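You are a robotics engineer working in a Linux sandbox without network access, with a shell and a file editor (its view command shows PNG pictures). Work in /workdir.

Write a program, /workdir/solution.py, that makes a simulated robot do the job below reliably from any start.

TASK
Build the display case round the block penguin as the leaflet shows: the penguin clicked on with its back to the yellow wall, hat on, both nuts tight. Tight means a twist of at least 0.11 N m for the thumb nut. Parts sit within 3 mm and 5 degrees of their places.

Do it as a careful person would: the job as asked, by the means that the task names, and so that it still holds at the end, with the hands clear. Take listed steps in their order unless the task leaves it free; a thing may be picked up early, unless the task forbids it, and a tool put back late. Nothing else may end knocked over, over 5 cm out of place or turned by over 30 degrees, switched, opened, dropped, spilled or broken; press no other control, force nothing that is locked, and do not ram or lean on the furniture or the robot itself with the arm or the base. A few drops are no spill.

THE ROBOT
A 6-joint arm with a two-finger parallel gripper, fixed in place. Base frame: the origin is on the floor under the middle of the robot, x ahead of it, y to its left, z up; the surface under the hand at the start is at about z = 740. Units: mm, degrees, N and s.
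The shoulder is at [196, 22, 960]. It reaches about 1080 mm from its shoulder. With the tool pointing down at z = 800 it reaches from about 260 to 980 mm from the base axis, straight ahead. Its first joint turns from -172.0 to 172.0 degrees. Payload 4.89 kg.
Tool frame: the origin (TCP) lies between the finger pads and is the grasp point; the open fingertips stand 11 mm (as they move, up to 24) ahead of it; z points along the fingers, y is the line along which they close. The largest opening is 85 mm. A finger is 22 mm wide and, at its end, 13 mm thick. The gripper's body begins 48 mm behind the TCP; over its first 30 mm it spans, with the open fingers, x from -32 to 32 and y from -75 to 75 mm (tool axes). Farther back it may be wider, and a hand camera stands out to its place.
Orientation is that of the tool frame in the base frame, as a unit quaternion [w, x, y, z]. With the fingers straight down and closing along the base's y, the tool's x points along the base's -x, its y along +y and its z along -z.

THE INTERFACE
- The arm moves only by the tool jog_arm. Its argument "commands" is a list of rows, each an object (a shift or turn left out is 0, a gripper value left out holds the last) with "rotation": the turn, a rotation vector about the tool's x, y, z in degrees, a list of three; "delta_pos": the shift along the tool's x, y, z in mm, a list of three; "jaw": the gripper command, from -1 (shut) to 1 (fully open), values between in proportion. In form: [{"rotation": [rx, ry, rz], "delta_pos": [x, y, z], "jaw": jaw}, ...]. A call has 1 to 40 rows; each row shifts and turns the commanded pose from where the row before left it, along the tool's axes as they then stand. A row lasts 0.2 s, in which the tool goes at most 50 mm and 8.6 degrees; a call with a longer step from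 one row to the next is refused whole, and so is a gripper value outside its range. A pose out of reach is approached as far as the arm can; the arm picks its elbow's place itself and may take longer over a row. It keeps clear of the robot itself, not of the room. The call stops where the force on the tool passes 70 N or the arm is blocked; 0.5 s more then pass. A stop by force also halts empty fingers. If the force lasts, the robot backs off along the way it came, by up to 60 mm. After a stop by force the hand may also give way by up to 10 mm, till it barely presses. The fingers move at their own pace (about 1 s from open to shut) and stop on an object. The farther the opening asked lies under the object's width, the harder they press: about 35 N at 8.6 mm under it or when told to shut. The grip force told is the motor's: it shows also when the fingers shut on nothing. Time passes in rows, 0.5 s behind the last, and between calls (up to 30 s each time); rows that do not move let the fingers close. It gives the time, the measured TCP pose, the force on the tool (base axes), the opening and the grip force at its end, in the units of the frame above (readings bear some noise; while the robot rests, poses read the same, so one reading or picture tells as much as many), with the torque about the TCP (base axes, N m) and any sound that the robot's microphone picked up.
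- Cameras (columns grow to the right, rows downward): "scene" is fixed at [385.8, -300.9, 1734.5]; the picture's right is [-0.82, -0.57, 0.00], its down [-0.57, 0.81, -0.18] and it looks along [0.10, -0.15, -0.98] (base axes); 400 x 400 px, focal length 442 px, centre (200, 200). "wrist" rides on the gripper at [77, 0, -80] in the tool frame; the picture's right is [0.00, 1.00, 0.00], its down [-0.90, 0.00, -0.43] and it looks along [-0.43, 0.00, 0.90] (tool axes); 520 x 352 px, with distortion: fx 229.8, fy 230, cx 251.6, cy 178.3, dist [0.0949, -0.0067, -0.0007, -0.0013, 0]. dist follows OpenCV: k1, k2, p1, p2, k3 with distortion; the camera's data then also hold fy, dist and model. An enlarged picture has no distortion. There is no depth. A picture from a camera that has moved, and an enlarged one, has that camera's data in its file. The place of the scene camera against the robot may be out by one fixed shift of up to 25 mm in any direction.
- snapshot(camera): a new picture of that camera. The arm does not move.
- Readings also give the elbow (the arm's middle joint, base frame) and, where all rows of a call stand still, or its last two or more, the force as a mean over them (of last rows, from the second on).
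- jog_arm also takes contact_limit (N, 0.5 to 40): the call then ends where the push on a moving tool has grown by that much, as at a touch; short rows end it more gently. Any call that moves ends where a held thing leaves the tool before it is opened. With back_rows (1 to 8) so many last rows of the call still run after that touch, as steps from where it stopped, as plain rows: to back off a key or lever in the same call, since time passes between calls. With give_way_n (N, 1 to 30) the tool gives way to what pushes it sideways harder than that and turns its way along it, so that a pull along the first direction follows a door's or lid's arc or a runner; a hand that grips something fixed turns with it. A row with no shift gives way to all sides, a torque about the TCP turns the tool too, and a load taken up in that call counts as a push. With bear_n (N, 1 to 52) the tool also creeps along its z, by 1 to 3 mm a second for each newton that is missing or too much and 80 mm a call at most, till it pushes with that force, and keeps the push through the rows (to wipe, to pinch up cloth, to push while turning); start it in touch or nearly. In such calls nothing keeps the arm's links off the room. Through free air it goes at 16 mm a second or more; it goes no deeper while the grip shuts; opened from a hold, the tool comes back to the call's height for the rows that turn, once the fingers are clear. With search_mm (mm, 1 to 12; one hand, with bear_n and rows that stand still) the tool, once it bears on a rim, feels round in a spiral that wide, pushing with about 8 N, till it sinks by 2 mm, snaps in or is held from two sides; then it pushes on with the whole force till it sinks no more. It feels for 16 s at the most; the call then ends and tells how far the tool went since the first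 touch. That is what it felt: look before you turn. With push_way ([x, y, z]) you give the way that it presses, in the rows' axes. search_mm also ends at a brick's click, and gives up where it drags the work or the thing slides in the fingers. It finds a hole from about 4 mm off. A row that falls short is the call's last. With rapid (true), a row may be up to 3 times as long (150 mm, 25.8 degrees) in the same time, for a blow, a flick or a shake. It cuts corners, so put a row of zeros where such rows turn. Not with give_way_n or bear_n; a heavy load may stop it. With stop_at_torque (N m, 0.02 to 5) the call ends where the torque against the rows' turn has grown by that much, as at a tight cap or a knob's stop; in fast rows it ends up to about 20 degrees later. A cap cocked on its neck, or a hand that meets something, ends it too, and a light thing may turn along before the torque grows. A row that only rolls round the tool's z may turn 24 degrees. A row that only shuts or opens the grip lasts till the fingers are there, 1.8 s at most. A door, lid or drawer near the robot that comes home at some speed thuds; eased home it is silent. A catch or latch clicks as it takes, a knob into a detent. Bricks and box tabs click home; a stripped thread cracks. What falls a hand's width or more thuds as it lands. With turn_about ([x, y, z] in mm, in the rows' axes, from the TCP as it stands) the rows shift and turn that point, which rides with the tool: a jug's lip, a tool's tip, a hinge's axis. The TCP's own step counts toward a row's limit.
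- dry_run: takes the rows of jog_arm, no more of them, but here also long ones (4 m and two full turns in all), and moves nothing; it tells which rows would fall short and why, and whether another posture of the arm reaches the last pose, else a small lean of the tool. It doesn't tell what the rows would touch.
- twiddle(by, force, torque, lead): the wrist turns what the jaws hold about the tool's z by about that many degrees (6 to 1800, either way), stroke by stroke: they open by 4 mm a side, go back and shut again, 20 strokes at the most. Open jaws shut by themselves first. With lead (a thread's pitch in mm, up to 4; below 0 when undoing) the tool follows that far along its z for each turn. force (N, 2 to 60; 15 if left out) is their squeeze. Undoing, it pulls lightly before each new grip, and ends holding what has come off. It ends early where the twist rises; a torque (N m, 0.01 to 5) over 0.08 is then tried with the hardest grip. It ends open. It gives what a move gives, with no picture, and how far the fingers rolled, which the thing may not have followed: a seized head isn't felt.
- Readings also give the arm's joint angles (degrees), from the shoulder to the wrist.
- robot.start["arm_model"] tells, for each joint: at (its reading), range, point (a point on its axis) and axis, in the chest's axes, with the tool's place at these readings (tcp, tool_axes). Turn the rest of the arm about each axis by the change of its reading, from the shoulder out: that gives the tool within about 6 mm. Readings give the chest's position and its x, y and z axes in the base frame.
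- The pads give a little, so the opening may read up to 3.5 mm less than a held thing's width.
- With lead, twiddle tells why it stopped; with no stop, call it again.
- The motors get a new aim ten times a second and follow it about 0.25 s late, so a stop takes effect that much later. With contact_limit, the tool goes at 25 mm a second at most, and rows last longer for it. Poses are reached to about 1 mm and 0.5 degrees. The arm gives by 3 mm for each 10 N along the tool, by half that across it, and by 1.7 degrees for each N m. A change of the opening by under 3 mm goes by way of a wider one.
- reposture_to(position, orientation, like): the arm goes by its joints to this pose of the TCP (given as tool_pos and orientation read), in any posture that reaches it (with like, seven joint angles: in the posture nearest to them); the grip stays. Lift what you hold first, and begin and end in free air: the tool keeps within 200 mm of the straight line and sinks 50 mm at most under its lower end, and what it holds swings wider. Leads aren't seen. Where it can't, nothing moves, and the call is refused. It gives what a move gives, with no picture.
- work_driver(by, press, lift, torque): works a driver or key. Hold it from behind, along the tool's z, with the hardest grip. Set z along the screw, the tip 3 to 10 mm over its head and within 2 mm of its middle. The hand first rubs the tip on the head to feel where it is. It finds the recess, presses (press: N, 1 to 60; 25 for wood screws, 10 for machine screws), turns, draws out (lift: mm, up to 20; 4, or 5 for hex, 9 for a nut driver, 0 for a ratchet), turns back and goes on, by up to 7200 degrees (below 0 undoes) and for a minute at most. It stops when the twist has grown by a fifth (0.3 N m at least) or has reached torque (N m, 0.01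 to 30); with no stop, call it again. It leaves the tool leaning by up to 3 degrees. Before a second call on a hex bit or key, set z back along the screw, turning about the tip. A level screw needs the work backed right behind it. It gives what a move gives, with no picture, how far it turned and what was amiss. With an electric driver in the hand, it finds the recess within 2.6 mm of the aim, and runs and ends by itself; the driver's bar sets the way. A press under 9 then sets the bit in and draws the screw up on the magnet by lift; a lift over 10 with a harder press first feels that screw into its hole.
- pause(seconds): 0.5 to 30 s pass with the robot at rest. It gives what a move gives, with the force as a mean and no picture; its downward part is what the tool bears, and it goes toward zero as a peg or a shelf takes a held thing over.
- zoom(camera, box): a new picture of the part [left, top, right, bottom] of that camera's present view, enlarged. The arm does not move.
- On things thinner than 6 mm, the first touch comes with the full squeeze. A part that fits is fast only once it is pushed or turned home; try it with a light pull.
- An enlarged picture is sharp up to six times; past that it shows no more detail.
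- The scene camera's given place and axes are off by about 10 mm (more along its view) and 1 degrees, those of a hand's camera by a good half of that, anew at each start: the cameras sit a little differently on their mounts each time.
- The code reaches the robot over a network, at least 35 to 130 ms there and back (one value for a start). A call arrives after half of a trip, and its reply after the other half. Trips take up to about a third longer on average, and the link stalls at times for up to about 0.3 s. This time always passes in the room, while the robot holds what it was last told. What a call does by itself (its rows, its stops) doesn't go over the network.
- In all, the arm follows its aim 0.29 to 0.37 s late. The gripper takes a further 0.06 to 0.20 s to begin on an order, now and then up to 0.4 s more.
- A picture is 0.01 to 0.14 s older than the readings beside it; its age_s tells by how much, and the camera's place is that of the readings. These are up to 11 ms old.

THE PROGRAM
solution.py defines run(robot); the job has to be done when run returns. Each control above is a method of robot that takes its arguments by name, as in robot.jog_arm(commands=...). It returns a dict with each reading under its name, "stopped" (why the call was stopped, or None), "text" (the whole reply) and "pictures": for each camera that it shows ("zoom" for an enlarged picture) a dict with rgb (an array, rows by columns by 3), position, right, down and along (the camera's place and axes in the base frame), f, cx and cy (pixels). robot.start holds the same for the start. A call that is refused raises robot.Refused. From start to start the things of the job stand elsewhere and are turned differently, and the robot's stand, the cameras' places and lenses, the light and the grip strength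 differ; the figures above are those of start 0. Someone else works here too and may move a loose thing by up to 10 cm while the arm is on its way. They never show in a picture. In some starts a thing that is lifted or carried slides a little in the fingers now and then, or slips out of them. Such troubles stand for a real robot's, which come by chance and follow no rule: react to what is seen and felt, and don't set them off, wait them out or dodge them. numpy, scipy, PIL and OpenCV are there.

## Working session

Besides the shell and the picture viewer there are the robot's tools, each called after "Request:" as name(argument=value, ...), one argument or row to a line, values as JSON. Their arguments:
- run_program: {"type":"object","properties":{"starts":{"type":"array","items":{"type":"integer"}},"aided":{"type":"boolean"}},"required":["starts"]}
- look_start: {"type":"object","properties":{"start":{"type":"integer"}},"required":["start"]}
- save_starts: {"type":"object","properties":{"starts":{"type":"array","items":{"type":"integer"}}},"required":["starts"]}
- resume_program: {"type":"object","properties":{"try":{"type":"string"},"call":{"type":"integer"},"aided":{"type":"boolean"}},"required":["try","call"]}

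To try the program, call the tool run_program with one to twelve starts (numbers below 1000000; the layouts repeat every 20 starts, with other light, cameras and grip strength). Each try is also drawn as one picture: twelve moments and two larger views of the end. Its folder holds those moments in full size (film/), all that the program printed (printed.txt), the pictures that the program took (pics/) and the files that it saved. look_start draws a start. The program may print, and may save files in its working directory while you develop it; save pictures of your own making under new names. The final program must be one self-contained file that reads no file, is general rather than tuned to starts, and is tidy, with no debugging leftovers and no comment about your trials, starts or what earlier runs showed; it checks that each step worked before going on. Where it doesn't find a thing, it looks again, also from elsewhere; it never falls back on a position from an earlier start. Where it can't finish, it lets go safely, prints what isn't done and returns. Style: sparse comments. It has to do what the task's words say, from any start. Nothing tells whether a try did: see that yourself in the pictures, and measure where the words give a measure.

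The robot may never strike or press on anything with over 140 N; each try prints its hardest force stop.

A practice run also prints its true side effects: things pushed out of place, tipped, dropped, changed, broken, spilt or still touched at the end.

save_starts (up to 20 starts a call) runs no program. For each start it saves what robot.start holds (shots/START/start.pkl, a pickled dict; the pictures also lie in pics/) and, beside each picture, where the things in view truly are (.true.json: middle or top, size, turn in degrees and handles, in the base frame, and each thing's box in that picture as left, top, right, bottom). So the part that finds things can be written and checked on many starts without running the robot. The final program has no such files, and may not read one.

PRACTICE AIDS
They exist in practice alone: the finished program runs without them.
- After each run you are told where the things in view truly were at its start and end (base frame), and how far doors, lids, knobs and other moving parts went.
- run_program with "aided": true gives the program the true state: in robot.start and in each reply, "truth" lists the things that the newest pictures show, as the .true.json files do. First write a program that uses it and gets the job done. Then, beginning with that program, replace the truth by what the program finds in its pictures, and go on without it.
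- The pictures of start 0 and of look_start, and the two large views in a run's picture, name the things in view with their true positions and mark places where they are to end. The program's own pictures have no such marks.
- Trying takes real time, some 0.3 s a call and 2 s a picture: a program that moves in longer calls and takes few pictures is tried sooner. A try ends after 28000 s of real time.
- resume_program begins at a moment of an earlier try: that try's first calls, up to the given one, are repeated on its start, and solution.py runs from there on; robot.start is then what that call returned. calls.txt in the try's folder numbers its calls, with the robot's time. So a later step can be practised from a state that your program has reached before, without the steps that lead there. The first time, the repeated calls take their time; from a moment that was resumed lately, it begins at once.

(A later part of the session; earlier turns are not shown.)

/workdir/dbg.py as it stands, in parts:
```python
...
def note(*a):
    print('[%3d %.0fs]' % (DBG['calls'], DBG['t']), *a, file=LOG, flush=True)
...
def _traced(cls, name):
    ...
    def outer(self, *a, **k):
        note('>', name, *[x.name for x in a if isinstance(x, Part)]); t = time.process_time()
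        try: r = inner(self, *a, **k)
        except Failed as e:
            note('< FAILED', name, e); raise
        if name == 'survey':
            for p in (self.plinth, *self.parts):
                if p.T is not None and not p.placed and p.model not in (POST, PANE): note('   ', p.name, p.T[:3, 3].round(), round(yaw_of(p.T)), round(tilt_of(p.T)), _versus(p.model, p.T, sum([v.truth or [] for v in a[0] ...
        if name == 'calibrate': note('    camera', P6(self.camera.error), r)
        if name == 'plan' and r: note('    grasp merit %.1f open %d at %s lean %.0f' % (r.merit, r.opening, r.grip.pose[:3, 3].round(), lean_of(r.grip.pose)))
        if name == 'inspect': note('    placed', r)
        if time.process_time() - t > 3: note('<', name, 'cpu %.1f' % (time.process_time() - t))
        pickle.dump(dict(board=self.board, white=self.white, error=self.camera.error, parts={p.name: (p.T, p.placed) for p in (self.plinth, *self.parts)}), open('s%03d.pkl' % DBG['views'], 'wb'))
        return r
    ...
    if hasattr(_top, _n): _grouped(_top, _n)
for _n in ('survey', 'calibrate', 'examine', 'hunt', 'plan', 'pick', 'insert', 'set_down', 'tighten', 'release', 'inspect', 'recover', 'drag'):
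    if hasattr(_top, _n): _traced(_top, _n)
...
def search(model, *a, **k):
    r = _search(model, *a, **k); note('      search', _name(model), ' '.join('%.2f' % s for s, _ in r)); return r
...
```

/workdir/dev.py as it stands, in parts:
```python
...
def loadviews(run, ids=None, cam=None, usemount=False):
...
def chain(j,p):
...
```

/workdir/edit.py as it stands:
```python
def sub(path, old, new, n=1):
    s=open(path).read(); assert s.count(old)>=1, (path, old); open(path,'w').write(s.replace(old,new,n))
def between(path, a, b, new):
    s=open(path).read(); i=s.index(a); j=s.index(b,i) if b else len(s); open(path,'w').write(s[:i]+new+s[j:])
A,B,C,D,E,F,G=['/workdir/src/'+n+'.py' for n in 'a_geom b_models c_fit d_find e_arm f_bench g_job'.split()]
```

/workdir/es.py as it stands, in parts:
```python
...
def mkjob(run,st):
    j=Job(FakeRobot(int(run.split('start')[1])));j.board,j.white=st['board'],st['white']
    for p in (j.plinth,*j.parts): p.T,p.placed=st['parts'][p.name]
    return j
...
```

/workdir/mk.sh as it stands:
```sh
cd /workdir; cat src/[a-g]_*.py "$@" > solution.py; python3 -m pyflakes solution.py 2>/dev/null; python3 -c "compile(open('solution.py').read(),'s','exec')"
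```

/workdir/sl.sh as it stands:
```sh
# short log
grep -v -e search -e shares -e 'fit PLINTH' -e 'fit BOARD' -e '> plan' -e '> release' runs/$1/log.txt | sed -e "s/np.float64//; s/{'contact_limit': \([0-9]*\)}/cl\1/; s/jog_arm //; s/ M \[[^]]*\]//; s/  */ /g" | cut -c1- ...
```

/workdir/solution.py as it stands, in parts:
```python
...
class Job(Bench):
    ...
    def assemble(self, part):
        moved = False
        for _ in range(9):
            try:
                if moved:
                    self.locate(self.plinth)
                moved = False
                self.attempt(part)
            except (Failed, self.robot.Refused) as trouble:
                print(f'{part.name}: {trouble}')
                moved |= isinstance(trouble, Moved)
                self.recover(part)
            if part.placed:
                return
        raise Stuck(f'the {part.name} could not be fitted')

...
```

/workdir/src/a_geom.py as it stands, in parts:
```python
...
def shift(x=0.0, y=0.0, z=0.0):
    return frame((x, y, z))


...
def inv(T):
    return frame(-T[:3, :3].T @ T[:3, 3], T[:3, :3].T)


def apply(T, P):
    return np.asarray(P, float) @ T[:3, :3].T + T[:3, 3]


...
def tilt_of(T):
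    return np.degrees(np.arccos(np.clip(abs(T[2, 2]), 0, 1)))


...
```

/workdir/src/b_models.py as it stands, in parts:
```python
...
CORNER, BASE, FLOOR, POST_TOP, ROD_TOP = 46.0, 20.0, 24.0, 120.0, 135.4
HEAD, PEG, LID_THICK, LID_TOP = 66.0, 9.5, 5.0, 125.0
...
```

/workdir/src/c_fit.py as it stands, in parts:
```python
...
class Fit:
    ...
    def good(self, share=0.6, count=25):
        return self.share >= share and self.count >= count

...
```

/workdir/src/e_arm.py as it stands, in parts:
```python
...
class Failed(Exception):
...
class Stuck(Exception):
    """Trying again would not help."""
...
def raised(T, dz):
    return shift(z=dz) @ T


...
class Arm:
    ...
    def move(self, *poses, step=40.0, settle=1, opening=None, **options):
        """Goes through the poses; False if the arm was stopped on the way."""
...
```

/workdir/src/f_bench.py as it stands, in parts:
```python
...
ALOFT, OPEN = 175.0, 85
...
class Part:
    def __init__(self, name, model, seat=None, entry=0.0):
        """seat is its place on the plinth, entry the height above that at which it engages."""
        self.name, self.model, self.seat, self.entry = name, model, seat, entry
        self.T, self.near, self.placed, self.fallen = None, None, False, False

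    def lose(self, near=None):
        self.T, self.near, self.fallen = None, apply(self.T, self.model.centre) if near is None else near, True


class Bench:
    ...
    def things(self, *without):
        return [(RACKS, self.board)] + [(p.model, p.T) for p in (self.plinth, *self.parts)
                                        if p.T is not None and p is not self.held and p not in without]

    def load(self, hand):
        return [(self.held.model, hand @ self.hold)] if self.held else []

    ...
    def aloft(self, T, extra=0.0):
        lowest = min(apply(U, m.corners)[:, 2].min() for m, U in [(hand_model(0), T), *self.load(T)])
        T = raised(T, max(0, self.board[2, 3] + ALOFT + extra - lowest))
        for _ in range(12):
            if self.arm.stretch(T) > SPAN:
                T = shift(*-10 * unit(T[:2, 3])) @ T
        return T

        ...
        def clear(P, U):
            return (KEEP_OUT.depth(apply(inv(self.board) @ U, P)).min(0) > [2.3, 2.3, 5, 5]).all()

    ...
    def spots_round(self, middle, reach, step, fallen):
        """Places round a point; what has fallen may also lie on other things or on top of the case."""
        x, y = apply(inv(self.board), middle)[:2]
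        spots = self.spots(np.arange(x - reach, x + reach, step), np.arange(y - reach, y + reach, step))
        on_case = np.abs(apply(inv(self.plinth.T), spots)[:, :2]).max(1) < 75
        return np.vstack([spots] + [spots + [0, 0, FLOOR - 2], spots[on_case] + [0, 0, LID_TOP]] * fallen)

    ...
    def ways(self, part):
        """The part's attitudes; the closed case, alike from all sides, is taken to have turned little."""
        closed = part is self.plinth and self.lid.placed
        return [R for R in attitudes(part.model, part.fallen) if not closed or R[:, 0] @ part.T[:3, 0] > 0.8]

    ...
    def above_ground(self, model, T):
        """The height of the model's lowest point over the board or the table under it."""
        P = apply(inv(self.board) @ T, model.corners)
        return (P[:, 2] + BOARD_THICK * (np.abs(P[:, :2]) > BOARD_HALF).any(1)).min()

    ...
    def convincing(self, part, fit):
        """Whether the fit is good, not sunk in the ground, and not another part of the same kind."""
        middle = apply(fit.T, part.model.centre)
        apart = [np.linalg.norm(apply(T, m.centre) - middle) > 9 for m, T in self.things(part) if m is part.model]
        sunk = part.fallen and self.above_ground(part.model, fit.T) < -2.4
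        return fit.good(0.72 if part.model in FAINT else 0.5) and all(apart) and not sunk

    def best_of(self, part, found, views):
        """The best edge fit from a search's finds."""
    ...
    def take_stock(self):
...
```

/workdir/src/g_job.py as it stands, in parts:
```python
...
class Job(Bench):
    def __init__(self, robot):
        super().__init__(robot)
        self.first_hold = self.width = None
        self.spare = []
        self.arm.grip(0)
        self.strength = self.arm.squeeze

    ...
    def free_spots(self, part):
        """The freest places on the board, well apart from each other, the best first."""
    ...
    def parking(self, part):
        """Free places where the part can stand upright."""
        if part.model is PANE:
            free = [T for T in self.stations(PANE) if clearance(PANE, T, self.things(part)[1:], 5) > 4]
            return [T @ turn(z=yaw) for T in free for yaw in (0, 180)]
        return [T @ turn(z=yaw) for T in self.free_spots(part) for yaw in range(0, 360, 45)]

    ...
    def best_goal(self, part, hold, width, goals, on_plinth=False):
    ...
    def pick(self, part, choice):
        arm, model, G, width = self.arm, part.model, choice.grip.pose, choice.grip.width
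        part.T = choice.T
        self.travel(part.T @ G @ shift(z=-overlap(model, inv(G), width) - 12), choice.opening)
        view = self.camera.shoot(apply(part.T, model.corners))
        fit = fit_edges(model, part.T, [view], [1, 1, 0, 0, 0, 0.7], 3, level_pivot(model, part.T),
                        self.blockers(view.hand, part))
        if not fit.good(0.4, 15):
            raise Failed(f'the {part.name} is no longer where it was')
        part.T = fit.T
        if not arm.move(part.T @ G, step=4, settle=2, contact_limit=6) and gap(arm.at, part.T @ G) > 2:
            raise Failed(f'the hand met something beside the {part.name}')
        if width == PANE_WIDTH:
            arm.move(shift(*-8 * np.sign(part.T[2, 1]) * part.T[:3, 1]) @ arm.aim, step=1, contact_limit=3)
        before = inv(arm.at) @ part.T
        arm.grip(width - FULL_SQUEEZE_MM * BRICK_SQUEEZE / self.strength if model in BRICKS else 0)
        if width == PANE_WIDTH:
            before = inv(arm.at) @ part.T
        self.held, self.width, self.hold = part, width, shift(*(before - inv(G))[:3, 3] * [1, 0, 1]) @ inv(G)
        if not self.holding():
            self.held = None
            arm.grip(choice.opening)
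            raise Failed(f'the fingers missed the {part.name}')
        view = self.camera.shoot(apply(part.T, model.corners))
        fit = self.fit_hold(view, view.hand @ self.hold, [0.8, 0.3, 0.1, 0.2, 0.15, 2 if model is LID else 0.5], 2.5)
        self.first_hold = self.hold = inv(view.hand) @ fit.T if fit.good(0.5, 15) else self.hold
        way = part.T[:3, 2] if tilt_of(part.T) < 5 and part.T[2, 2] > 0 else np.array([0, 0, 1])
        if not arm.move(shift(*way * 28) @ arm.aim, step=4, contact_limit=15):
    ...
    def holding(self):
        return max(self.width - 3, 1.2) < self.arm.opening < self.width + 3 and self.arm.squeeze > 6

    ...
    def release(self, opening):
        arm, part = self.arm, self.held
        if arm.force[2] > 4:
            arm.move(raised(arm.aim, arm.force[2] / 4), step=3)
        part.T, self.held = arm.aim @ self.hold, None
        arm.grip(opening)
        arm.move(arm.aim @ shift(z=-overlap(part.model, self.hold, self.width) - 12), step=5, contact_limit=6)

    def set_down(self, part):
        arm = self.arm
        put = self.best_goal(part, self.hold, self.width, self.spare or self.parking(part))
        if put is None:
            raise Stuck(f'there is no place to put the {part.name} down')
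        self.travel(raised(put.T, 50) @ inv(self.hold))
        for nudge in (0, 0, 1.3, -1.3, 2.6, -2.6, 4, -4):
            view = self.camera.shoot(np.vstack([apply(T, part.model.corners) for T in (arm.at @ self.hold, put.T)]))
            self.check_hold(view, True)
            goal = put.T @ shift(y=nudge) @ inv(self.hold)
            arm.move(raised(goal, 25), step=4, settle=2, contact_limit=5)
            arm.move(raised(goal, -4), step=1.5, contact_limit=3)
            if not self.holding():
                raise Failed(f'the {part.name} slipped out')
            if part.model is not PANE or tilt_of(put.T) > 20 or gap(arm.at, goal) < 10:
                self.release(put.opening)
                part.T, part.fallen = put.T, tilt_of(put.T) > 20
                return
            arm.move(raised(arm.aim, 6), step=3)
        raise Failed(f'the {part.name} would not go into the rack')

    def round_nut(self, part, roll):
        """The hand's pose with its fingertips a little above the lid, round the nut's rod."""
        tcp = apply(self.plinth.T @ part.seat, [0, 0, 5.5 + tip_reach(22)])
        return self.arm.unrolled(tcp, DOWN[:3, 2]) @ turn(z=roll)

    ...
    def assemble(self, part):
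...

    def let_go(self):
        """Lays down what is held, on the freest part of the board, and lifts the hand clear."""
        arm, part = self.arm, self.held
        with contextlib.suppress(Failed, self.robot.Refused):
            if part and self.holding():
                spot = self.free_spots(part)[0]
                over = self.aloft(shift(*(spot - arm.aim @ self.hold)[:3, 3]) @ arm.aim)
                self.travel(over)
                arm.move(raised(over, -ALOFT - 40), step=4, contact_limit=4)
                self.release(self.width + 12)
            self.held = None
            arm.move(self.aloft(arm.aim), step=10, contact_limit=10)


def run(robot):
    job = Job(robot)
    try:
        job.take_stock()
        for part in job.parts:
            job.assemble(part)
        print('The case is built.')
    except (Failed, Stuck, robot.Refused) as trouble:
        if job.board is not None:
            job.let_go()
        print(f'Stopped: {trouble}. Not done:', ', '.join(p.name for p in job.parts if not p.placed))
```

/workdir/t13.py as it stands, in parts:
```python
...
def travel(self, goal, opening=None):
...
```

```bash
cd /workdir && sh sl.sh 028_start5 200 | grep -e PENGUIN -e '>' | sed -n 4,50p | cut -c1-200
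```

```text
[ 33 59s] > survey
[ 33 59s] > examine penguin
[ 39 85s] f014 measure PENGUIN v [12, 13] 0.76 n506 d [ 4.8 0.8 -2. 0. -0. 3. ] at [ 484.8 -433.1 746.3] yaw 69.4 tilt 0.0 ERR [ 0.4 -0.5 -1.8] low -1.7 yaw 0 tilt 0
[ 39 85s] f015 measure PENGUIN v [12, 13] 0.77 n507 d [-0. -0. -0. -0. -0. -0.] at [ 484.9 -433.1 746.3] yaw 69.4 tilt 0.0 ERR [ 0.4 -0.5 -1.8] low -1.7 yaw 0 tilt 0
[ 39 85s] > pick penguin
[ 41 96s] {} -> None [484.4, -431.6, 946.1] F [-0.25, 0.06, 0.32] w 51.2 0.0 
[ 43 100s] f016 fit PENGUIN v [14] 0.84 n220 d [0.1 0.1 0. 0. 0. 0.6] at [ 484.8 -433. 746.3] yaw 70.0 tilt 0.0 ERR [ 0.4 -0.3 -1.8] low -1.7 yaw 1 tilt 0
[ 45 106s] {} -> None [484.6, -433.0, 815.3] F [-0.03, 0.27, 0.06] w 32.3 33.9 
[ 46 106s] f017 fit PENGUIN v [15] 0.90 n169 d [-0.1 0.1 0. 0.1 0. -0. ] at [ 484.7 -433.4 746.4] yaw 70.3 tilt 0.1 ERR [ 0.3 -0.7 -1.7] low -1.6 yaw 0 tilt 0
[ 47 109s] > insert penguin
[ 49 114s] {} -> None [410.3, -268.7, 992.2] F [-0.19, 0.13, -0.21] w 39.5 0.0 {'heard': 'thud'}
[ 49 114s] > recover penguin
[ 49 114s] > hunt penguin
[ 51 117s] {} -> None [370.5, -353.3, 946.8] F [0.06, -0.36, -0.16] w 85.3 0.1 
[ 58 129s] f018 measure PENGUIN v [16, 17, 18] 0.58 n48 d [-5.3 11.3 -6.1 13.5 3.1 -0.1] at [ 457.6 -133. 888.4] yaw -14.0 tilt 89.9 ERR [-88.1 289.7 114. ] low 126.1 yaw 26 tilt 104
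[ 58 129s] f019 measure PENGUIN v [16, 17, 18] 0.39 n48 d [ 7. 5.9 -1.4 2.1 1.5 -6.2] at [ 454.3 -140. 875.8] yaw -14.7 tilt 75.3 ERR [-82.1 281.6 112.1] low 112.6 yaw 25 tilt 104
[ 58 129s] f020 measure PENGUIN v [16, 17, 18] 0.37 n61 d [-18.4 -0.2 -3.9 0.2 4.8 4.9] at [ 394.9 -256.4 920.1] yaw -101.6 tilt 87.8 ERR [-114.7 174.3 150.8] low 157.8 yaw -62 tilt 104
[ 58 129s] f021 measure PENGUIN v [16, 17, 18] 0.25 n77 d [ 8.1 1.7 4.9 0.3 -9.4 -3.3] at [ 417.1 -279.7 876.6] yaw -47.1 tilt 7.8 ERR [-115.8 178.5 143.6] low 143.2 yaw -7 tilt 104
[ 58 129s] > examine penguin
[ 64 142s] f022 measure PENGUIN v [19, 20] 0.18 n94 d [ 3.5 0. 2.5 2.4 0.8 -4.9] at [ 460.1 -136.2 887. ] yaw -13.0 tilt 87.6 ERR [-86.2 286.8 111.1] low 123.5 yaw 27 tilt 104
[ 64 142s] f023 measure PENGUIN v [19, 20] 0.17 n87 d [ 0.4 1.7 -0.3 1.6 -1. -1.3] at [ 461.3 -136.3 888.2] yaw -14.1 tilt 86.8 ERR [-86. 287.1 111.9] low 124.5 yaw 26 tilt 104
[ 73 155s] > survey penguin
[ 73 155s] > examine penguin
[ 79 169s] f024 measure PENGUIN v [24, 25] 0.40 n217 d [-1. 2. 1.3 1.1 2.9 4.2] at [ 555. -483.5 779.8] yaw -99.4 tilt 87.0 ERR [-4.5 4.6 6.6] low 14.8 yaw -59 tilt 104
[ 79 169s] f025 measure PENGUIN v [24, 25] 0.65 n381 d [ 2.9 -2.1 -6.8 -4. 11.8 -5.7] at [ 561.2 -487. 777.1] yaw -36.7 tilt 75.4 ERR [ 0.5 -1.6 -3.4] low 6.1 yaw 3 tilt 104
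[ 79 169s] f026 measure PENGUIN v [24, 25] 0.66 n382 d [ 3.1 -1.4 -0.1 0.9 3.8 -12.1] at [ 561.3 -487. 777.1] yaw -36.7 tilt 75.3 ERR [ 0.5 -1.6 -3.4] low 6.1 yaw 3 tilt 104
[ 79 169s] f027 measure PENGUIN v [24, 25] 0.47 n244 d [-0.9 8.7 4.3 6.1 -0.5 -4.6] at [ 559.6 -487.7 763.7] yaw -133.0 tilt 81.3 ERR [ -4. -5.4 -16.6] low 0.4 yaw -93 tilt 104
[ 79 169s] f028 measure PENGUIN v [24, 25] 0.45 n216 d [ 7.3 0.1 -6. 3. -16.6 11.8] at [ 556.3 -491.1 762.4] yaw 33.1 tilt 89.2 ERR [-8. -7.8 -7.8] low -0.4 yaw 73 tilt 104
[ 88 191s] > survey penguin
[ 88 191s] > examine penguin
[ 94 205s] f029 measure PENGUIN v [29, 30] 0.05 n31 d [-0. -2.5 -0.4 1.5 -0. 0. ] at [ 219.4 -261.9 771.2] yaw -55.9 tilt 90.0 ERR [-339.9 167.7 0.2] low 8.6 yaw -16 tilt 104
[ 94 205s] f030 measure PENGUIN v [29, 30] 0.15 n82 d [ 7.6 7.3 10.8 9.4 5.8 5.9] at [ 219.5 -274.9 763.5] yaw 6.1 tilt 83.7 ERR [-343.9 159.1 -11.9] low -3.5 yaw 46 tilt 104
[ 94 205s] f031 measure PENGUIN v [29, 30] 0.12 n59 d [ 13.1 -1.5 7.8 -5.2 -10.7 3.8] at [ 119.1 -313.8 770.6] yaw -62.8 tilt 55.6 ERR [-385.6 159.3 -18.7] low -11.7 yaw -23 tilt 104
[ 94 205s] f032 measure PENGUIN v [29, 30] 0.15 n61 d [-1.3 1.6 -5.6 12.7 2.8 0.6] at [ 166.3 -225.9 743.8] yaw -135.7 tilt 68.9 ERR [-344.7 209.1 -10. ] low -2.2 yaw -96 tilt 104
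[ 94 205s] f033 measure PENGUIN v [29, 30] 0.10 n58 d [ 5.8 4.9 2.2 1. 2. -1.3] at [ 206.9 -326. 784.4] yaw 67.8 tilt 89.0 ERR [-363.4 147. 16.5] low 34.4 yaw 108 tilt 104
[104 236s] > survey penguin
[104 236s] > examine penguin
[110 253s] f034 measure PENGUIN v [34, 35] 0.11 n57 d [ 2. 4.3 -0.1 3.3 -6.9 1.1] at [409. -67. 768.7] yaw -38.2 tilt 86.6 ERR [-149.1 362.4 -8.3] low 11.3 yaw 2 tilt 104
[110 253s] f035 measure PENGUIN v [34, 35] 0.20 n104 d [ 1.3 6.6 -13.3 4.8 -6.9 0.2] at [417.9 -57.5 776.1] yaw -45.0 tilt 81.7 ERR [-143.2 375.3 -4.1] low 14.5 yaw -5 tilt 104
[110 253s] f036 measure PENGUIN v [34, 35] 0.13 n63 d [ -0.7 -3.5 8.7 -6.4 7.6 -11.8] at [336.3 -47.8 782.1] yaw 30.1 tilt 71.7 ERR [-178.7 380. 19.5] low 25.0 yaw 70 tilt 104
[110 253s] f037 measure PENGUIN v [34, 35] 0.18 n56 d [ 10.2 -10.3 1. -5. -6.4 -4.2] at [311.4 -51.5 777.7] yaw -68.3 tilt 76.7 ERR [-201.2 378. 15.8] low 19.6 yaw -28 tilt 104
[110 253s] f038 measure PENGUIN v [34, 35] 0.14 n50 d [-9.3 27.2 8.2 18.7 5.3 5.8] at [301.9 -79. 769.2] yaw 72.2 tilt 89.2 ERR [-197.1 368.5 -6.2] low 14.1 yaw 112 tilt 104
[110 253s] > hunt penguin
[119 276s] f039 measure PENGUIN v [36, 37, 38] 0.26 n116 d [ 7.4 -6.3 9.8 1. -7.2 -1.1] at [345.2 -51.1 788.8] yaw 46.3 tilt 82.8 ERR [-163.3 382. 9.3] low 27.7 yaw 86 tilt 104
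[119 276s] f040 measure PENGUIN v [36, 37, 38] 0.22 n76 d [ 9.2 3.9 5.6 7.5 -10.3 -5.6] at [362.6 -46.6 822.8] yaw 82.9 tilt 68.2 ERR [-155. 382.1 36.5] low 47.9 yaw 123 tilt 104
[119 276s] f041 measure PENGUIN v [36, 37, 38] 0.22 n91 d [-5.3 -9.9 4.3 -7.7 7.5 3.9] at [ 421.3 -187.7 940.7] yaw 29.6 tilt 33.7 ERR [-100.5 288.9 138.6] low 143.4 yaw 70 tilt 104
[119 276s] f042 measure PENGUIN v [36, 37, 38] 0.25 n95 d [-1.7 -4.6 -6. 4.8 5.7 2.5] at [ 431.9 -211.4 913.8] yaw 141.2 tilt 88.7 ERR [-78.4 276.6 143. ] low 150.8 yaw -179 tilt 104
```

```bash
cd /workdir && cat dev.py e22.py ed.py | head -120; python3 -c "
import cv2,numpy as np
d='runs/028_start5/'
ims=[cv2.imread(d+n) for n in ['f026_PENGUIN.jpg','f015_PENGUIN.jpg']]
cv2.imwrite('v/a.png',np.hstack(ims[:2]))
"
```

```text
import pickle,glob,sys
def load(*names):
    src=''.join(open(f'/workdir/src/{n}').read() for n in names)
    return compile(src,'solution_src','exec')
exec(load('a_geom.py','b_models.py','c_fit.py','d_find.py','e_arm.py','f_bench.py','g_job.py'))
np.set_printoptions(precision=2,suppress=True,linewidth=170)
class Cam:
    def __init__(s,start):
        q=start['orientation'];H=frame(start['tool_pos'],Rotation.from_quat([*q[1:],q[0]]).as_matrix())
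        s.stated=inv(H)@stated_pose(start['pictures']['wrist']);s.mount=s.stated.copy()
def overlay(items,v,sc=2,others=(),ground='board'):
    im=cv2.resize(v.rgb[:,:,::-1].astype(np.uint8),None,fx=sc,fy=sc,interpolation=cv2.INTER_CUBIC)
    for m,T in items:
        i,o,st=visible_edges(m,T,v,others,ground)
        for u,k in zip(v.project(apply(T,m.samples[i,:3])),st.any(1)):
            cv2.circle(im,tuple(np.rint(((u+.5)*sc-.5)*8).astype(int)),9,(0,255,0) if k else (255,0,255),-1,cv2.LINE_AA,3)
    return im
def grid(ims,cols,out):
    H=max(i.shape[0] for i in ims);W=max(i.shape[1] for i in ims)
    r=[np.pad(i,((0,H-i.shape[0]),(0,W-i.shape[1]),(0,0))) for i in ims]
    while len(r)%cols:r.append(r[0]*0)
    cv2.imwrite(out,np.vstack([np.hstack(r[i:i+cols]) for i in range(0,len(r),cols)]))
def dimfit(build,D,keys,T,views,sig,cal=False,spans=(3,2,1.2,1,1),ground='board',width=None):
    cam=views[0].camera
    for span in spans:
        m=build(D);Js=[];S=[];px=[]
        from scipy.spatial import cKDTree
        def key(S): 
            t=S[:,3:6]; return np.c_[S[:,:3],S[:,12]*10,np.abs(t)]
        ms=[]
        for k in keys:
            m2=build({**D,k:D[k]+1e-3});d=(m2.samples[cKDTree(key(m2.samples)).query(key(m.samples))[1],:3]-m.samples[:,:3])/1e-3
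            d[np.abs(d).max(1)>5]=0;ms.append(d)
        for v in views:
            p=Profiles(m,T,v,span,np.eye(4),(),ground)
            cols=[]
            cols=[(p.J[:,:3]*d[p.index]).sum(1) for d in ms]
            Js.append(np.column_stack([p.J]+cols));S.append(p.strength);px.append(p.pixel)
        J=np.vstack(Js);S=np.vstack(S);px=np.concatenate(px)
        w0=1/np.r_[np.maximum(sig,1e-3),np.array([6,6,6,1,1,1])*(1 if cal else 1e-4),[3]*len(keys)]**2
        dl=np.zeros(J.shape[1])
        for wd in np.geomspace(span/2,max(span/6,0.15),8):
            wd=np.hypot(wd,.4*px)
            wh,h=nearest_peaks(S,p.offsets,J@dl,1.5*wd);mi=(wh-J@dl)/wd
            w=h/(h+12)/(1+mi**2)**2/(0.3**2+px**2)
            H=J.T@(J*w[:,None])+np.diag(w0);dl=np.linalg.solve(H,J.T@(w*wh))
        T=T@frame(dl[:3],rot(dl[3:6]));cam.error=cam.error@frame(dl[6:9],rot(dl[9:12]))
        D={**D,**{k:D[k]+x for k,x in zip(keys,dl[12:])}}
        r=(wh-J@dl)[h>4]
    sd=np.sqrt(np.diag(np.linalg.inv(H)));E=cam.error
    print('n',len(J),'med',np.median(np.abs(r)).round(3),'T',T[:3,3],yaw_of(T).round(2),tilt_of(T).round(2),'cam',E[:3,3],rotvec(E),'sd',sd[:12])
    print({k:(round(float(D[k]),2),round(float(s),2)) for k,s in zip(keys,sd[12:])})
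    return D,T
def loadviews(run, ids=None, cam=None, usemount=False):
    fs=sorted(glob.glob(f'/workdir/runs/{run}/v[0-9]*.pkl')) if ids is None else [f'/workdir/runs/{run}/v{i:03d}.pkl' for i in ids]
    out=[]
    for f in fs:
        d=pickle.load(open(f,'rb'))
        if 'S' not in d: d.update(S=d['hand']@d['stated'],on_hand=d['stated'],error=inv(d['stated'])@d['mount'])
        if cam is None: cam=Cam.__new__(Cam)
        cam.on_hand=d['on_hand'];cam.error=d['error'] if usemount else np.eye(4)
        if 'jpg' in d: d['rgb']=cv2.imdecode(d['jpg'],1)
        S=d['S'];v=View(dict(rgb=d['rgb'],f=d['f'],cx=d['c'][0]+.5,cy=d['c'][1]+.5,position=S[:3,3],right=S[:3,0],down=S[:3,1],along=S[:3,2]),cam,d['opening'])
        v.truth,v.at=d['truth'],d['at'];v.id=int(f[-7:-4]);out.append(v)
    return out
import truth as TR
NAMES={'case plinth':'PLINTH','case lid':'LID','block penguin':'PENGUIN','red bobble hat':'HAT','thumb nut':'NUT','corner post':'POST','acrylic pane':'PANE'}
def trueposes(s):
    out=[]
    for t in TR.things(s):
        if t['name'] in NAMES:
            n=NAMES[t['name']];T=shift(*t['centre'][:2],t['foot_top_z'][0])@turn(z=t['yaw'])
            if n=='PENGUIN':T=T@shift(y=4)
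            out.append((n,T,t['tilt']))
    b,y=TR.board(s)
    return out,shift(*b,748)@turn(z=y)
class FakeRobot:
    def jog_arm(s,**k): return {**s.start,'grip_force':35}
    def __init__(s,n): s.start=pickle.load(open(f'/workdir/shots/{n%20}/start.pkl','rb'))
def truejob(s):
    j=Job(FakeRobot(s));tp,j.board=trueposes(s);j.reset_parts();used=[]
    for t in TR.things(s):
        if t['name'] not in NAMES or NAMES[t['name']] in('POST','PANE'): continue
        m=globals()[NAMES[t['name']]];p=[p for p in (j.plinth,*j.parts) if p.model is m and p.T is None][0]
        R=turn(z=t['yaw'])
        if t['tilt']>3:
            c=apply(inv(j.board),t['centre']);e=np.abs(c[:2])-BOARD_HALF;k=e.argmax();o=j.board[:3,k]*np.sign(c[k])
            R=turn(*np.cross([0,0,1],o)*t['tilt'])@R
        T=shift(*t['centre'])@R@shift(*-m.centre);p.T=raised(T,t['foot_top_z'][0]-apply(T,m.corners)[:,2].min())
    return j

def chain(j,p):
    o=''
    for _ in range(5):
        c=j.plan(p)
        if c is None: return o+' NO GRIP'
        g=c.grip;p.T=c.T;put=j.best_goal(p,inv(g.pose),g.width,j.seats(p),True)
        o+=' [w%d r%.0f %.0f'%(g.width,j.room(p,p.T@g.pose,p.T,g.width,(18,12,7),8).merit,lean_of(p.T@g.pose))
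        if put: return o+'>%.0f SEAT]'%lean_of(put.T@g.pose)
        put=j.best_goal(p,inv(g.pose),g.width,j.spare or j.parking(p));p.T=put.T;o+='>%.0f up %.1f]'%(lean_of(p.T@g.pose),p.T[2,2])
    return o+' LOOP'
from ed import *
def setup(run,i):
    d=pickle.load(open(f'runs/{run}/d{i:03d}.pkl','rb'));j=mkjob(run,d);vs=loadviews(run,d['ids'],usemount=True)
    p=[p for p in j.parts if p.name==d['name']][0];p.fallen=True;m=p.model;fn=f'v/fit_{run}_{i}.pkl'
    if not os.path.exists(fn):
        found=search(m,j.ways(p),j.spots_round(d['middle'][:3,3],130,max(m.radius/7,4),True),j.shades(vs,j.things(p)),6,12)
        pickle.dump(j.best_of(p,found[:4],vs).T,open(fn,'wb'))
    p.T=pickle.load(open(fn,'rb'));j.arm.aim=vs[-1].hand
    return j,p,vs
if __name__=='__main__':
  for run,i in (('023_start3',16),('023_start3',30),('023_start8',30),('023_start4',16)):
    j,p,vs=setup(run,i);print(run,i,'ground',j.above_ground(PANE,p.T),apply(inv(j.board)@p.T,PANE.centre))
    for g in edge_grips()[:4]:
        for T in twins(PANE,p.T):
            H=T@g.pose
            if lean_of(H)>68: continue
            put=j.best_goal(p,inv(g.pose),80,j.parking(p),False)
            print('  lean %.0f'%lean_of(H),'reach',j.arm.reaches(H),'poss',j.possible(H,80),j.possible(H,85),'self %.1f'%clearance(hand_model(85),H,[(PANE,T)],3),'others %.1f'%clearance(hand_model(85),H,j.things(p),9),'put',put and put.merit,len(j.parking(p)))
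  j,p,vs=setup('023_start3',51)
```

View /workdir/v/a.png

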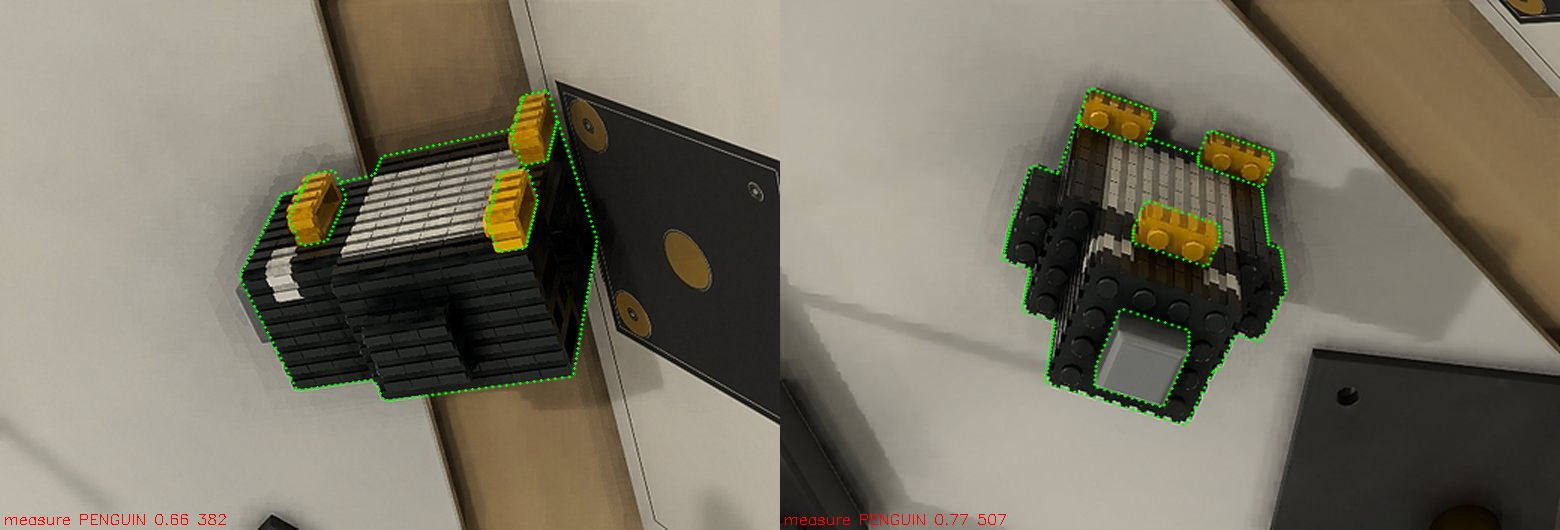

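```bash
cd /workdir && cat es.py | head -30; sh sl.sh 028_start4 200 | grep -e NUT -e '>.*nut' -e FAILED | tail -14 | cut -c1-190; ls runs/028_start4/s*.pkl | tail -3; ls runs/028_start5/s02*.pkl
```

```text
# offline survey check
from dev import *
import os,re,time
TN={v:k for k,v in NAMES.items()}
def mkjob(run,st):
    j=Job(FakeRobot(int(run.split('start')[1])));j.board,j.white=st['board'],st['white']
    for p in (j.plinth,*j.parts): p.T,p.placed=st['parts'][p.name]
    return j
def err(p,views,T=None):
    T=p.T if T is None else T
    if T is None: return 999,0,0
    name=[k for k in TN if globals()[k] is p.model][0];c=apply(T,p.model.centre)
    ts=[t for v in views for t in v.truth or [] if t['name']==TN[name]]
    if not ts: return -1,0,0
    t=min(ts,key=lambda t:np.linalg.norm(t['centre']-c))
    return np.linalg.norm(t['centre']-c-[0,0,1.5]),wrap(yaw_of(T)-t['yaw'],SYMMETRY[p.model]),t['tilt']
if __name__=='__main__':
  for run in [os.path.basename(r) for a in sys.argv[1:] for r in sorted(glob.glob('runs/'+a+'*'))]:
    fs=sorted(glob.glob(f'runs/{run}/s0[1-9]*.pkl'));st=pickle.load(open(fs[0],'rb'));t=time.time()
    j=mkjob(run,st);vs=loadviews(run,[2,3,4]);j.plinth.T=None;j.reset_parts();j.survey(vs,j.plinth);e0=err(j.plinth,vs)
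    vs[0].camera.error=st['error'];j.plinth.T=st['parts']['plinth'][0];j.reset_parts();j.survey(vs)
    print(run,'plinth %.0f/%.0f'%e0[:2],*['%s %.0f/%.0f'%(p.name,*err(p,vs)[:2]) for p in j.parts if p.model not in(POST,PANE)],'%.0fs'%(time.time()-t),flush=True)
[715 1920s] f281 measure NUT v [208, 209] 0.80 n175 d [ -1.3 -9.3 6.5 -55.1 72.3 76.8] at [ 708.6 -504.6 740.6] yaw 2.7 tilt 24.5 ERR [ 1.1 -1.2 -5.1] low -0.8 yaw -1 tilt 146
[715 1920s] > recover left nut
[715 1920s] > hunt left nut
[724 1964s] f282 measure NUT v [210, 211, 212] 0.81 n295 d [ 0.4 1.1 17. 173.9 -15.3 -5. ] at [ 696.3 -503.4 749.8] yaw -84.3 tilt 90.0 ERR [-1.7 -0.8 -2.2] low -0.4 yaw 2 tilt 146
[724 1964s] f283 measure NUT v [210, 211, 212] 0.78 n325 d [ -1. 8.6 9.2 82.8 -57.8 60.7] at [ 705.5 -502.1 758. ] yaw 0.9 tilt 2.6 ERR [ 0.5 -0.4 -1. ] low 4.5 yaw -3 tilt 146
[724 1964s] f284 measure NUT v [210, 211, 212] 0.83 n312 d [ 0. 2. 17. 175.7 -0.3 5.6] at [ 697. -505.8 751.8] yaw -65.1 tilt 79.6 ERR [-1.6 -1.3 -1.5] low -0.7 yaw 6 tilt 146
[724 1964s] f285 measure NUT v [210, 211, 212] 0.76 n279 d [ 0.5 0.3 -0.5 -4.8 -7.5 22.6] at [ 697. -505.8 749.7] yaw 111.6 tilt 90.0 ERR [-1.5 -1.2 -2.3] low -0.5 yaw 3 tilt 146
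[724 1964s] > examine left nut
[730 1992s] f286 measure NUT v [213, 214] 0.42 n113 d [-0.2 0.8 1. -1.6 2.4 -0. ] at [ 697.8 -505.6 750.8] yaw -67.6 tilt 78.8 ERR [-0.7 -1.5 -2.5] low -1.9 yaw 3 tilt 146
[730 1992s] f287 measure NUT v [213, 214] 0.65 n140 d [ -4.9 7.1 8.7 98. -35.8 79.9] at [ 703.6 -501.3 741. ] yaw 1.4 tilt 16.0 ERR [ 0.1 -0.6 -4.3] low 0.4 yaw -3 tilt 146
[730 1992s] f288 measure NUT v [213, 214] 0.66 n144 d [ -0.7 -6.8 6.3 -63.3 -19.7 -51.9] at [ 703.5 -501.5 740.9] yaw 1.2 tilt 16.3 ERR [ 0.1 -0.6 -4.4] low 0.4 yaw -3 tilt 146
[730 1992s] f289 measure NUT v [213, 214] 0.60 n133 d [ 2.8 -12.7 5.4 -53.6 97.3 111.5] at [ 707.4 -504.3 740.9] yaw 3.1 tilt 20.7 ERR [ 0.4 -0.8 -4.5] low -0.0 yaw -1 tilt 146
[730 1992s] f290 measure NUT v [213, 214] 0.85 n237 d [ -0.5 -1.1 0.1 -11.5 2.1 1.6] at [ 701.6 -500.4 756.4] yaw 77.5 tilt 32.9 ERR [-0.1 -0.4 -1.4] low -0.4 yaw -2 tilt 146
[730 1992s] > recover left nut
runs/028_start4/s204.pkl
runs/028_start4/s209.pkl
runs/028_start4/s214.pkl
runs/028_start5/s020.pkl
runs/028_start5/s023.pkl
runs/028_start5/s025.pkl
runs/028_start5/s028.pkl
```

```bash
cd /workdir && export OMP_NUM_THREADS=1 && cat > e27.py <<'E'
from es import *
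st=pickle.load(open('runs/028_start5/s023.pkl','rb'));j=mkjob('028_start5',st);vs=loadviews('028_start5',[24,25],usemount=True)
p=j.parts[0];p.fallen=True
shades=j.shades(vs,j.things(p))
spots=j.spots_round(apply(p.T,p.model.centre),29,3.5,True)
found=search(p.model,j.ways(p),spots,shades,5,8)
f=j.best_of(p,found[:3],vs);print(f.share,j.above_ground(p.model,f.T),j.convincing(p,f),apply(inv(j.board)@f.T,p.model.corners[:16]).round(1))
p.T=f.T;j.arm.aim=vs[-1].hand
print(chain(j,p))
E
python3 e27.py
```

```text
0.6552315608919382 -2.4777241890804262 False [[ 63.7 188.5  54.6]
 [ 68.3 147.6  43.8]
 [ 96.4 192.4  54.2]
 [101.1 151.4  43.4]
 [ 61.6 200.8   7. ]
 [ 66.2 159.9  -3.8]
 [ 94.3 204.7   6.6]
 [ 99.  163.7  -4.2]
 [ 67.8 151.2  36.4]
 [ 70.6 126.6  29.9]
 [100.6 155.   35.9]
 [103.4 130.5  29.5]
 [ 66.4 159.4   4.5]
 [ 69.2 134.9  -2. ]
 [ 99.2 163.3   4. ]
 [102.  138.7  -2.4]]
 [w33 r8 4>11 up -0.0] [w33 r8 45>45 up 1.0] [w33 r8 0>0 SEAT]
```

```bash
cd /workdir && rm -rf src_028 && cp -r src src_028 && python3 - <<'E'
from edit import *
sub(F,"self.above_ground(part.model, fit.T) < -2.4","self.above_ground(part.model, fit.T) < -2 - part.model.radius / 30")
sub(F,"""        return np.vstack([spots] + [spots + [0, 0, FLOOR - 2], spots[on_case] + [0, 0, LID_TOP]] * fallen)""",
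"""        return np.vstack([spots, spots + [0, 0, FLOOR - 2], spots[on_case] + [0, 0, LID_TOP]]) if fallen else spots""")
sub(F,"""        self.T, self.near, self.placed, self.fallen = None, None, False, False
""","""        self.T = self.near = self.doubted = None
        self.placed = self.fallen = False
""")
sub(G,"""        if not fit.good(0.4, 15):
            raise Failed(f'the {part.name} is no longer where it was')
        part.T = fit.T
""","""        if fit.good(0.4, 15):
            part.T = fit.T
        elif part.doubted is None or np.linalg.norm((part.doubted - part.T) @ [*model.centre, 1]) > 3:
            part.doubted = part.T  # if it is found here again, this view of it is merely poor
            raise Failed(f'the {part.name} is not seen where it was')
""")
sub(G,"""        self.first_hold = self.width = None
""","""        self.planned_hold = self.first_hold = self.width = None
""")
sub(G,"""        self.held, self.width, self.hold = part, width, shift(*(before - inv(G))[:3, 3] * [1, 0, 1]) @ inv(G)
""","""        self.held, self.width, self.planned_hold = part, width, inv(G)
        self.hold = shift(*(before - inv(G))[:3, 3] * [1, 0, 1]) @ inv(G)
""")
sub(G,"""        put = self.best_goal(part, self.hold, self.width, self.spare or self.parking(part))
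        if put is None:
            raise Stuck(f'there is no place to put the {part.name} down')
""","""        places = self.spare or self.parking(part)
        put = (self.best_goal(part, self.hold, self.width, places)
               or self.best_goal(part, self.planned_hold, self.width, places))
        if put is None:
            return self.lay_down(part)
""")
sub(G,"part.T, part.fallen = put.T, tilt_of(put.T) > 20","part.T, part.fallen = put.T, bool(tilt_of(put.T) > 20)")
sub(G,"""    def round_nut(self""","""    def lay_down(self, part):
        \"\"\"Puts the part on the freest place of the board, just as it is held.\"\"\"
        arm = self.arm
        middle = apply(arm.aim @ self.hold, part.model.centre)
        over = self.aloft(shift(*self.free_spots(part)[0][:3, 3] - middle) @ arm.aim)
        self.travel(over)
        arm.move(raised(over, -ALOFT - 40), step=4, contact_limit=4)
        self.release(self.width + 12)
        part.lose()

    def round_nut(self""")
between(G,"    def let_go(self):","def run(robot)",'''    def let_go(self):
        """Lays down what is held and lifts the hand clear."""
        with contextlib.suppress(Failed, self.robot.Refused):
            if self.held and self.holding():
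                self.lay_down(self.held)
            self.held = None
            self.arm.move(self.aloft(self.arm.aim, 40), step=10, contact_limit=10)


''')
between(G,"def run(robot)",None,'''def run(robot):
    job = Job(robot)
    try:
        job.take_stock()
        for part in job.parts:
            job.assemble(part)
        print('The case is built.')
    except (Failed, Stuck, robot.Refused) as trouble:
        print(f'Stopped: {trouble}. Not done:', ', '.join(p.name for p in job.parts if not p.placed))
    if job.board is not None:
        job.let_go()
''')
E
grep -n "\] \* \|) \* (" src/[c-g]*.py | cut -c1-170
```

```text
src/c_fit.py:67:    crease = front1 & front2 & (S[:, 13] > 0) & ((S[:, 6:9] * S[:, 9:12]).sum(1) < 0.5)
src/c_fit.py:96:        normal = along[:, ::-1] * [1, -1]
src/c_fit.py:107:        at = uv[:, None] + normal[:, None] * (self.offsets / self.pixel[:, None])[..., None]
src/c_fit.py:108:        half = np.maximum(0.7, reach / 60 / self.pixel)[:, None, None] * normal[:, None]
src/c_fit.py:160:    stages = [(reach, True)] * (reach > 1.6) + [(reach / 2.5, True)] * (reach > 5)
src/d_find.py:75:        u, v = (np.clip(X[..., k] * scale + self.view.c[k] + 0.5, 0, n - 1).astype(int) for k, n in enumerate((w, h)))
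src/d_find.py:107:        weights = np.array([np.maximum(normals @ way, 0) * (model.cast(eye, points + 0.1 * normals).min(1) > 1)
src/d_find.py:124:        return loop[k] + sides[k] * (at - k)[:, None] + unit(np.cross(sides[k], way)) * (4 + model.radius / 15)
src/d_find.py:144:            axis = unit(R[:, 2, :2] - centre[:, :2] / centre[:, 2:] * R[:, 2, 2:]) @ [1, -1j]
src/d_find.py:145:            value = value * np.maximum(-(s.grain[at] * axis[:, None].astype(np.complex64) ** 2).real, 0) ** 2
src/d_find.py:186:        apart |= (poses[:, :3, :3] * T[:3, :3]).sum((1, 2)) < 2.7
src/e_arm.py:88:        rows += [{}] * settle
src/e_arm.py:138:            uv = xy * (1 + lens['dist'][0] * r2 + lens['dist'][1] * r2 ** 2) * lens['f'] + [lens['cx'], lens['cy']]
src/f_bench.py:17:            + [rot([0, 0, yaw]) @ rot([*tilt, 0]) for tilt in FALLS[model] * fallen for yaw in range(0, 360, 15)])
src/f_bench.py:61:        return [t for t in self.things(*without) + self.load(hand) * (self.held not in without) if t[0] is not PANE]
src/f_bench.py:136:        middle = scene['position'] + scene['along'] * (level - scene['position'][2]) / scene['along'][2]
src/f_bench.py:303:        others = self.blockers(views[0].hand, plinth, *[self.lid] * self.lid.placed)
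src/f_bench.py:326:            not_at += [part.T] * (part.T is not None)
src/f_bench.py:328:        tiles = list(self.spots(np.linspace(-280, 280, 5), (-90, 90))) * (part is not self.plinth)
src/f_bench.py:377:            not_at += [self.plinth.T] * (self.plinth.T is not None)
src/g_job.py:52:    return sorted(found + edge_grips() * (model is PANE), key=lambda g: g.cost)
src/g_job.py:108:            for U in [hand] + [back, raised(hand, 25), raised(back, 40)] * int(lean_of(hand) > 5):
src/g_job.py:116:        turns = [turn(z=yaw) for yaw in range(0, 360, SYMMETRY[part.model] * (2 if part.model is NUT else 1))]
src/g_job.py:212:        self.hold = shift(*(before - inv(G))[:3, 3] * [1, 0, 1]) @ inv(G)
src/g_job.py:239:        for swing, gain in [(0.1, 1.1)] + [(3, 1.08 if doubt else 1.35)] * (model is not NUT):
src/g_job.py:296:            lean = turn(*angle * np.cross(unit(part.seat[:3, 3] * [1, 1, 0]), [0, 0, 1]))
```

```bash
cd /workdir && python3 - <<'E'
from edit import *
sub(G,"""            except (Failed, self.robot.Refused) as trouble:
                print(f'{part.name}: {trouble}')""","""            except Stuck:
                raise
            except Exception as trouble:
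                print(f'{part.name}: {trouble}')""")
sub(G,"    except (Failed, Stuck, robot.Refused) as trouble:\n        print(f'Stopped","    except Exception as trouble:\n        print(f'Stopped")
sub('dbg.py',"""        except Failed as e:
            note('< FAILED', name, e); raise
""","""        except (Failed, Stuck) as e:
            note('< FAILED', name, e); raise
        except Exception:
            note('CRASH', traceback.format_exc()); print('CRASH'); raise
""")
sub('dbg.py',"'recover', 'drag')","'recover', 'drag', 'lay_down')")
E
sh mk.sh && wc solution.py
```

```text
 1649 10159 82033 solution.py
```

Request:
run_program(
  starts=[36,37,38],
)

```text
start 36: the program ran to its end; ended at 1127 s after 403 calls; force stops 0; side effects: none; picture: runs/029_start36/film.png
truly, at the start (base frame, mm): case plinth middle [556.0, -363.0, 815.0], turned 128.0 degrees; corner post middle [306.0, -395.0, 798.0], turned -137.0 degrees; corner post middle [255.0, -442.0, 798.0], turned -137.0 degrees; acrylic pane middle [587.0, -124.0, 797.0], turned -137.0 degrees; acrylic pane middle [624.0, -164.0, 797.0], turned -137.0 degrees; acrylic pane middle [661.0, -205.0, 797.0], turned -137.0 degrees; case lid middle [367.0, -507.0, 761.0], turned 118.0 degrees; block penguin middle [340.0, -362.0, 786.0], turned -54.0 degrees; red bobble hat middle [355.0, -255.0, 757.0], turned -126.0 degrees; thumb nut middle [421.0, -290.0, 755.0], turned -62.0 degrees; thumb nut middle [480.0, -248.0, 755.0], turned -170.0 degrees; folded yellow t-shirt middle [152.0, -654.0, 771.0], turned -134.0 degrees; folded yellow t-shirt middle [162.0, -658.0, 750.0], turned -136.0 degrees; crumpled yellow t-shirt middle [354.0, -832.0, 773.0]
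truly, at the end (base frame, mm): case plinth middle [556.0, -362.0, 815.0], turned 129.0 degrees; corner post middle [621.0, -369.0, 818.0], turned -51.0 degrees; corner post middle [563.0, -297.0, 818.0], turned -48.0 degrees; acrylic pane middle [585.0, -398.0, 817.0], turned 39.0 degrees; acrylic pane middle [527.0, -326.0, 817.0], turned -141.0 degrees; acrylic pane middle [593.0, -333.0, 817.0], turned -51.0 degrees; case lid middle [556.0, -361.0, 881.0], turned 39.0 degrees; block penguin middle [559.0, -360.0, 811.0], turned 129.0 degrees; thumb nut middle [621.0, -369.0, 880.0], turned -155.0 degrees; thumb nut middle [563.0, -297.0, 880.0], turned -138.0 degrees; case work board middle [513.0, -339.0, 754.0], turned -137.0 degrees; case leaflet middle [631.0, -627.0, 873.0], turned -135.0 degrees
The case is built.

start 37: the program ran to its end; ended at 1081 s after 380 calls; force stops 0; side effects: none; picture: runs/029_start37/film.png
truly, at the start (base frame, mm): case plinth middle [531.0, -340.0, 815.0], turned -113.0 degrees; corner post middle [325.0, -408.0, 798.0], turned -133.0 degrees; corner post middle [277.0, -459.0, 798.0], turned -133.0 degrees; acrylic pane middle [585.0, -117.0, 797.0], turned -133.0 degrees; acrylic pane middle [625.0, -154.0, 797.0], turned -133.0 degrees; acrylic pane middle [665.0, -192.0, 797.0], turned -133.0 degrees; case lid middle [473.0, -518.0, 761.0], turned 156.0 degrees; block penguin middle [607.0, -433.0, 786.0], turned 46.0 degrees; red bobble hat middle [489.0, -141.0, 758.0], turned 23.0 degrees; thumb nut middle [376.0, -366.0, 755.0], turned -44.0 degrees; thumb nut middle [605.0, -45.0, 755.0], turned -129.0 degrees; case work board middle [528.0, -337.0, 754.0], turned -133.0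 degrees; case leaflet middle [734.0, -560.0, 873.0], turned -137.0 degrees
truly, at the end (base frame, mm): case plinth middle [531.0, -340.0, 815.0], turned -113.0 degrees; corner post middle [507.0, -280.0, 818.0], turned -22.0 degrees; corner post middle [470.0, -364.0, 818.0], turned -23.0 degrees; acrylic pane middle [550.0, -298.0, 817.0], turned -23.0 degrees; case lid middle [532.0, -340.0, 881.0], turned -23.0 degrees; thumb nut middle [507.0, -279.0, 880.0], turned -112.0 degrees; thumb nut middle [471.0, -364.0, 880.0], turned 77.0 degrees; case work board middle [528.0, -337.0, 754.0], turned -133.0 degrees; case leaflet middle [734.0, -560.0, 873.0], turned -137.0 degrees
The case is built.

start 38: the program ran to its end; ended at 1107 s after 376 calls; force stops 0; side effects: none; picture: runs/029_start38/film.png
truly, at the start (base frame, mm): case plinth middle [350.0, -421.0, 815.0], turned 39.0 degrees; corner post middle [222.0, -470.0, 798.0], turned -137.0 degrees; corner post middle [171.0, -518.0, 798.0], turned -137.0 degrees; acrylic pane middle [503.0, -199.0, 797.0], turned -137.0 degrees; acrylic pane middle [540.0, -240.0, 797.0], turned -137.0 degrees; acrylic pane middle [578.0, -280.0, 797.0], turned -137.0 degrees; case lid middle [323.0, -623.0, 761.0], turned -133.0 degrees; block penguin middle [606.0, -393.0, 786.0], turned -6.0 degrees; red bobble hat middle [386.0, -525.0, 760.0], turned 16.0 degrees; thumb nut middle [485.0, -360.0, 755.0], turned 137.0 degrees; thumb nut middle [530.0, -468.0, 755.0], turned -176.0 degrees; case work board middle [430.0, -415.0, 754.0], turned -137.0 degrees
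truly, at the end (base frame, mm): case plinth middle [351.0, -420.0, 815.0], turned 40.0 degrees; corner post middle [344.0, -486.0, 818.0], turned -53.0 degrees; corner post middle [416.0, -426.0, 818.0], turned -46.0 degrees; acrylic pane middle [386.0, -391.0, 817.0], turned -51.0 degrees; case lid middle [351.0, -421.0, 881.0], turned 130.0 degrees; block penguin middle [353.0, -424.0, 811.0], turned 39.0 degrees; thumb nut middle [344.0, -485.0, 880.0], turned -95.0 degrees; thumb nut middle [415.0, -427.0, 880.0], turned 67.0 degrees; case work board middle [430.0, -415.0, 754.0], turned -137.0 degrees; case leaflet middle [705.0, -606.0, 873.0], turned -123.0 degrees
The case is built.
```

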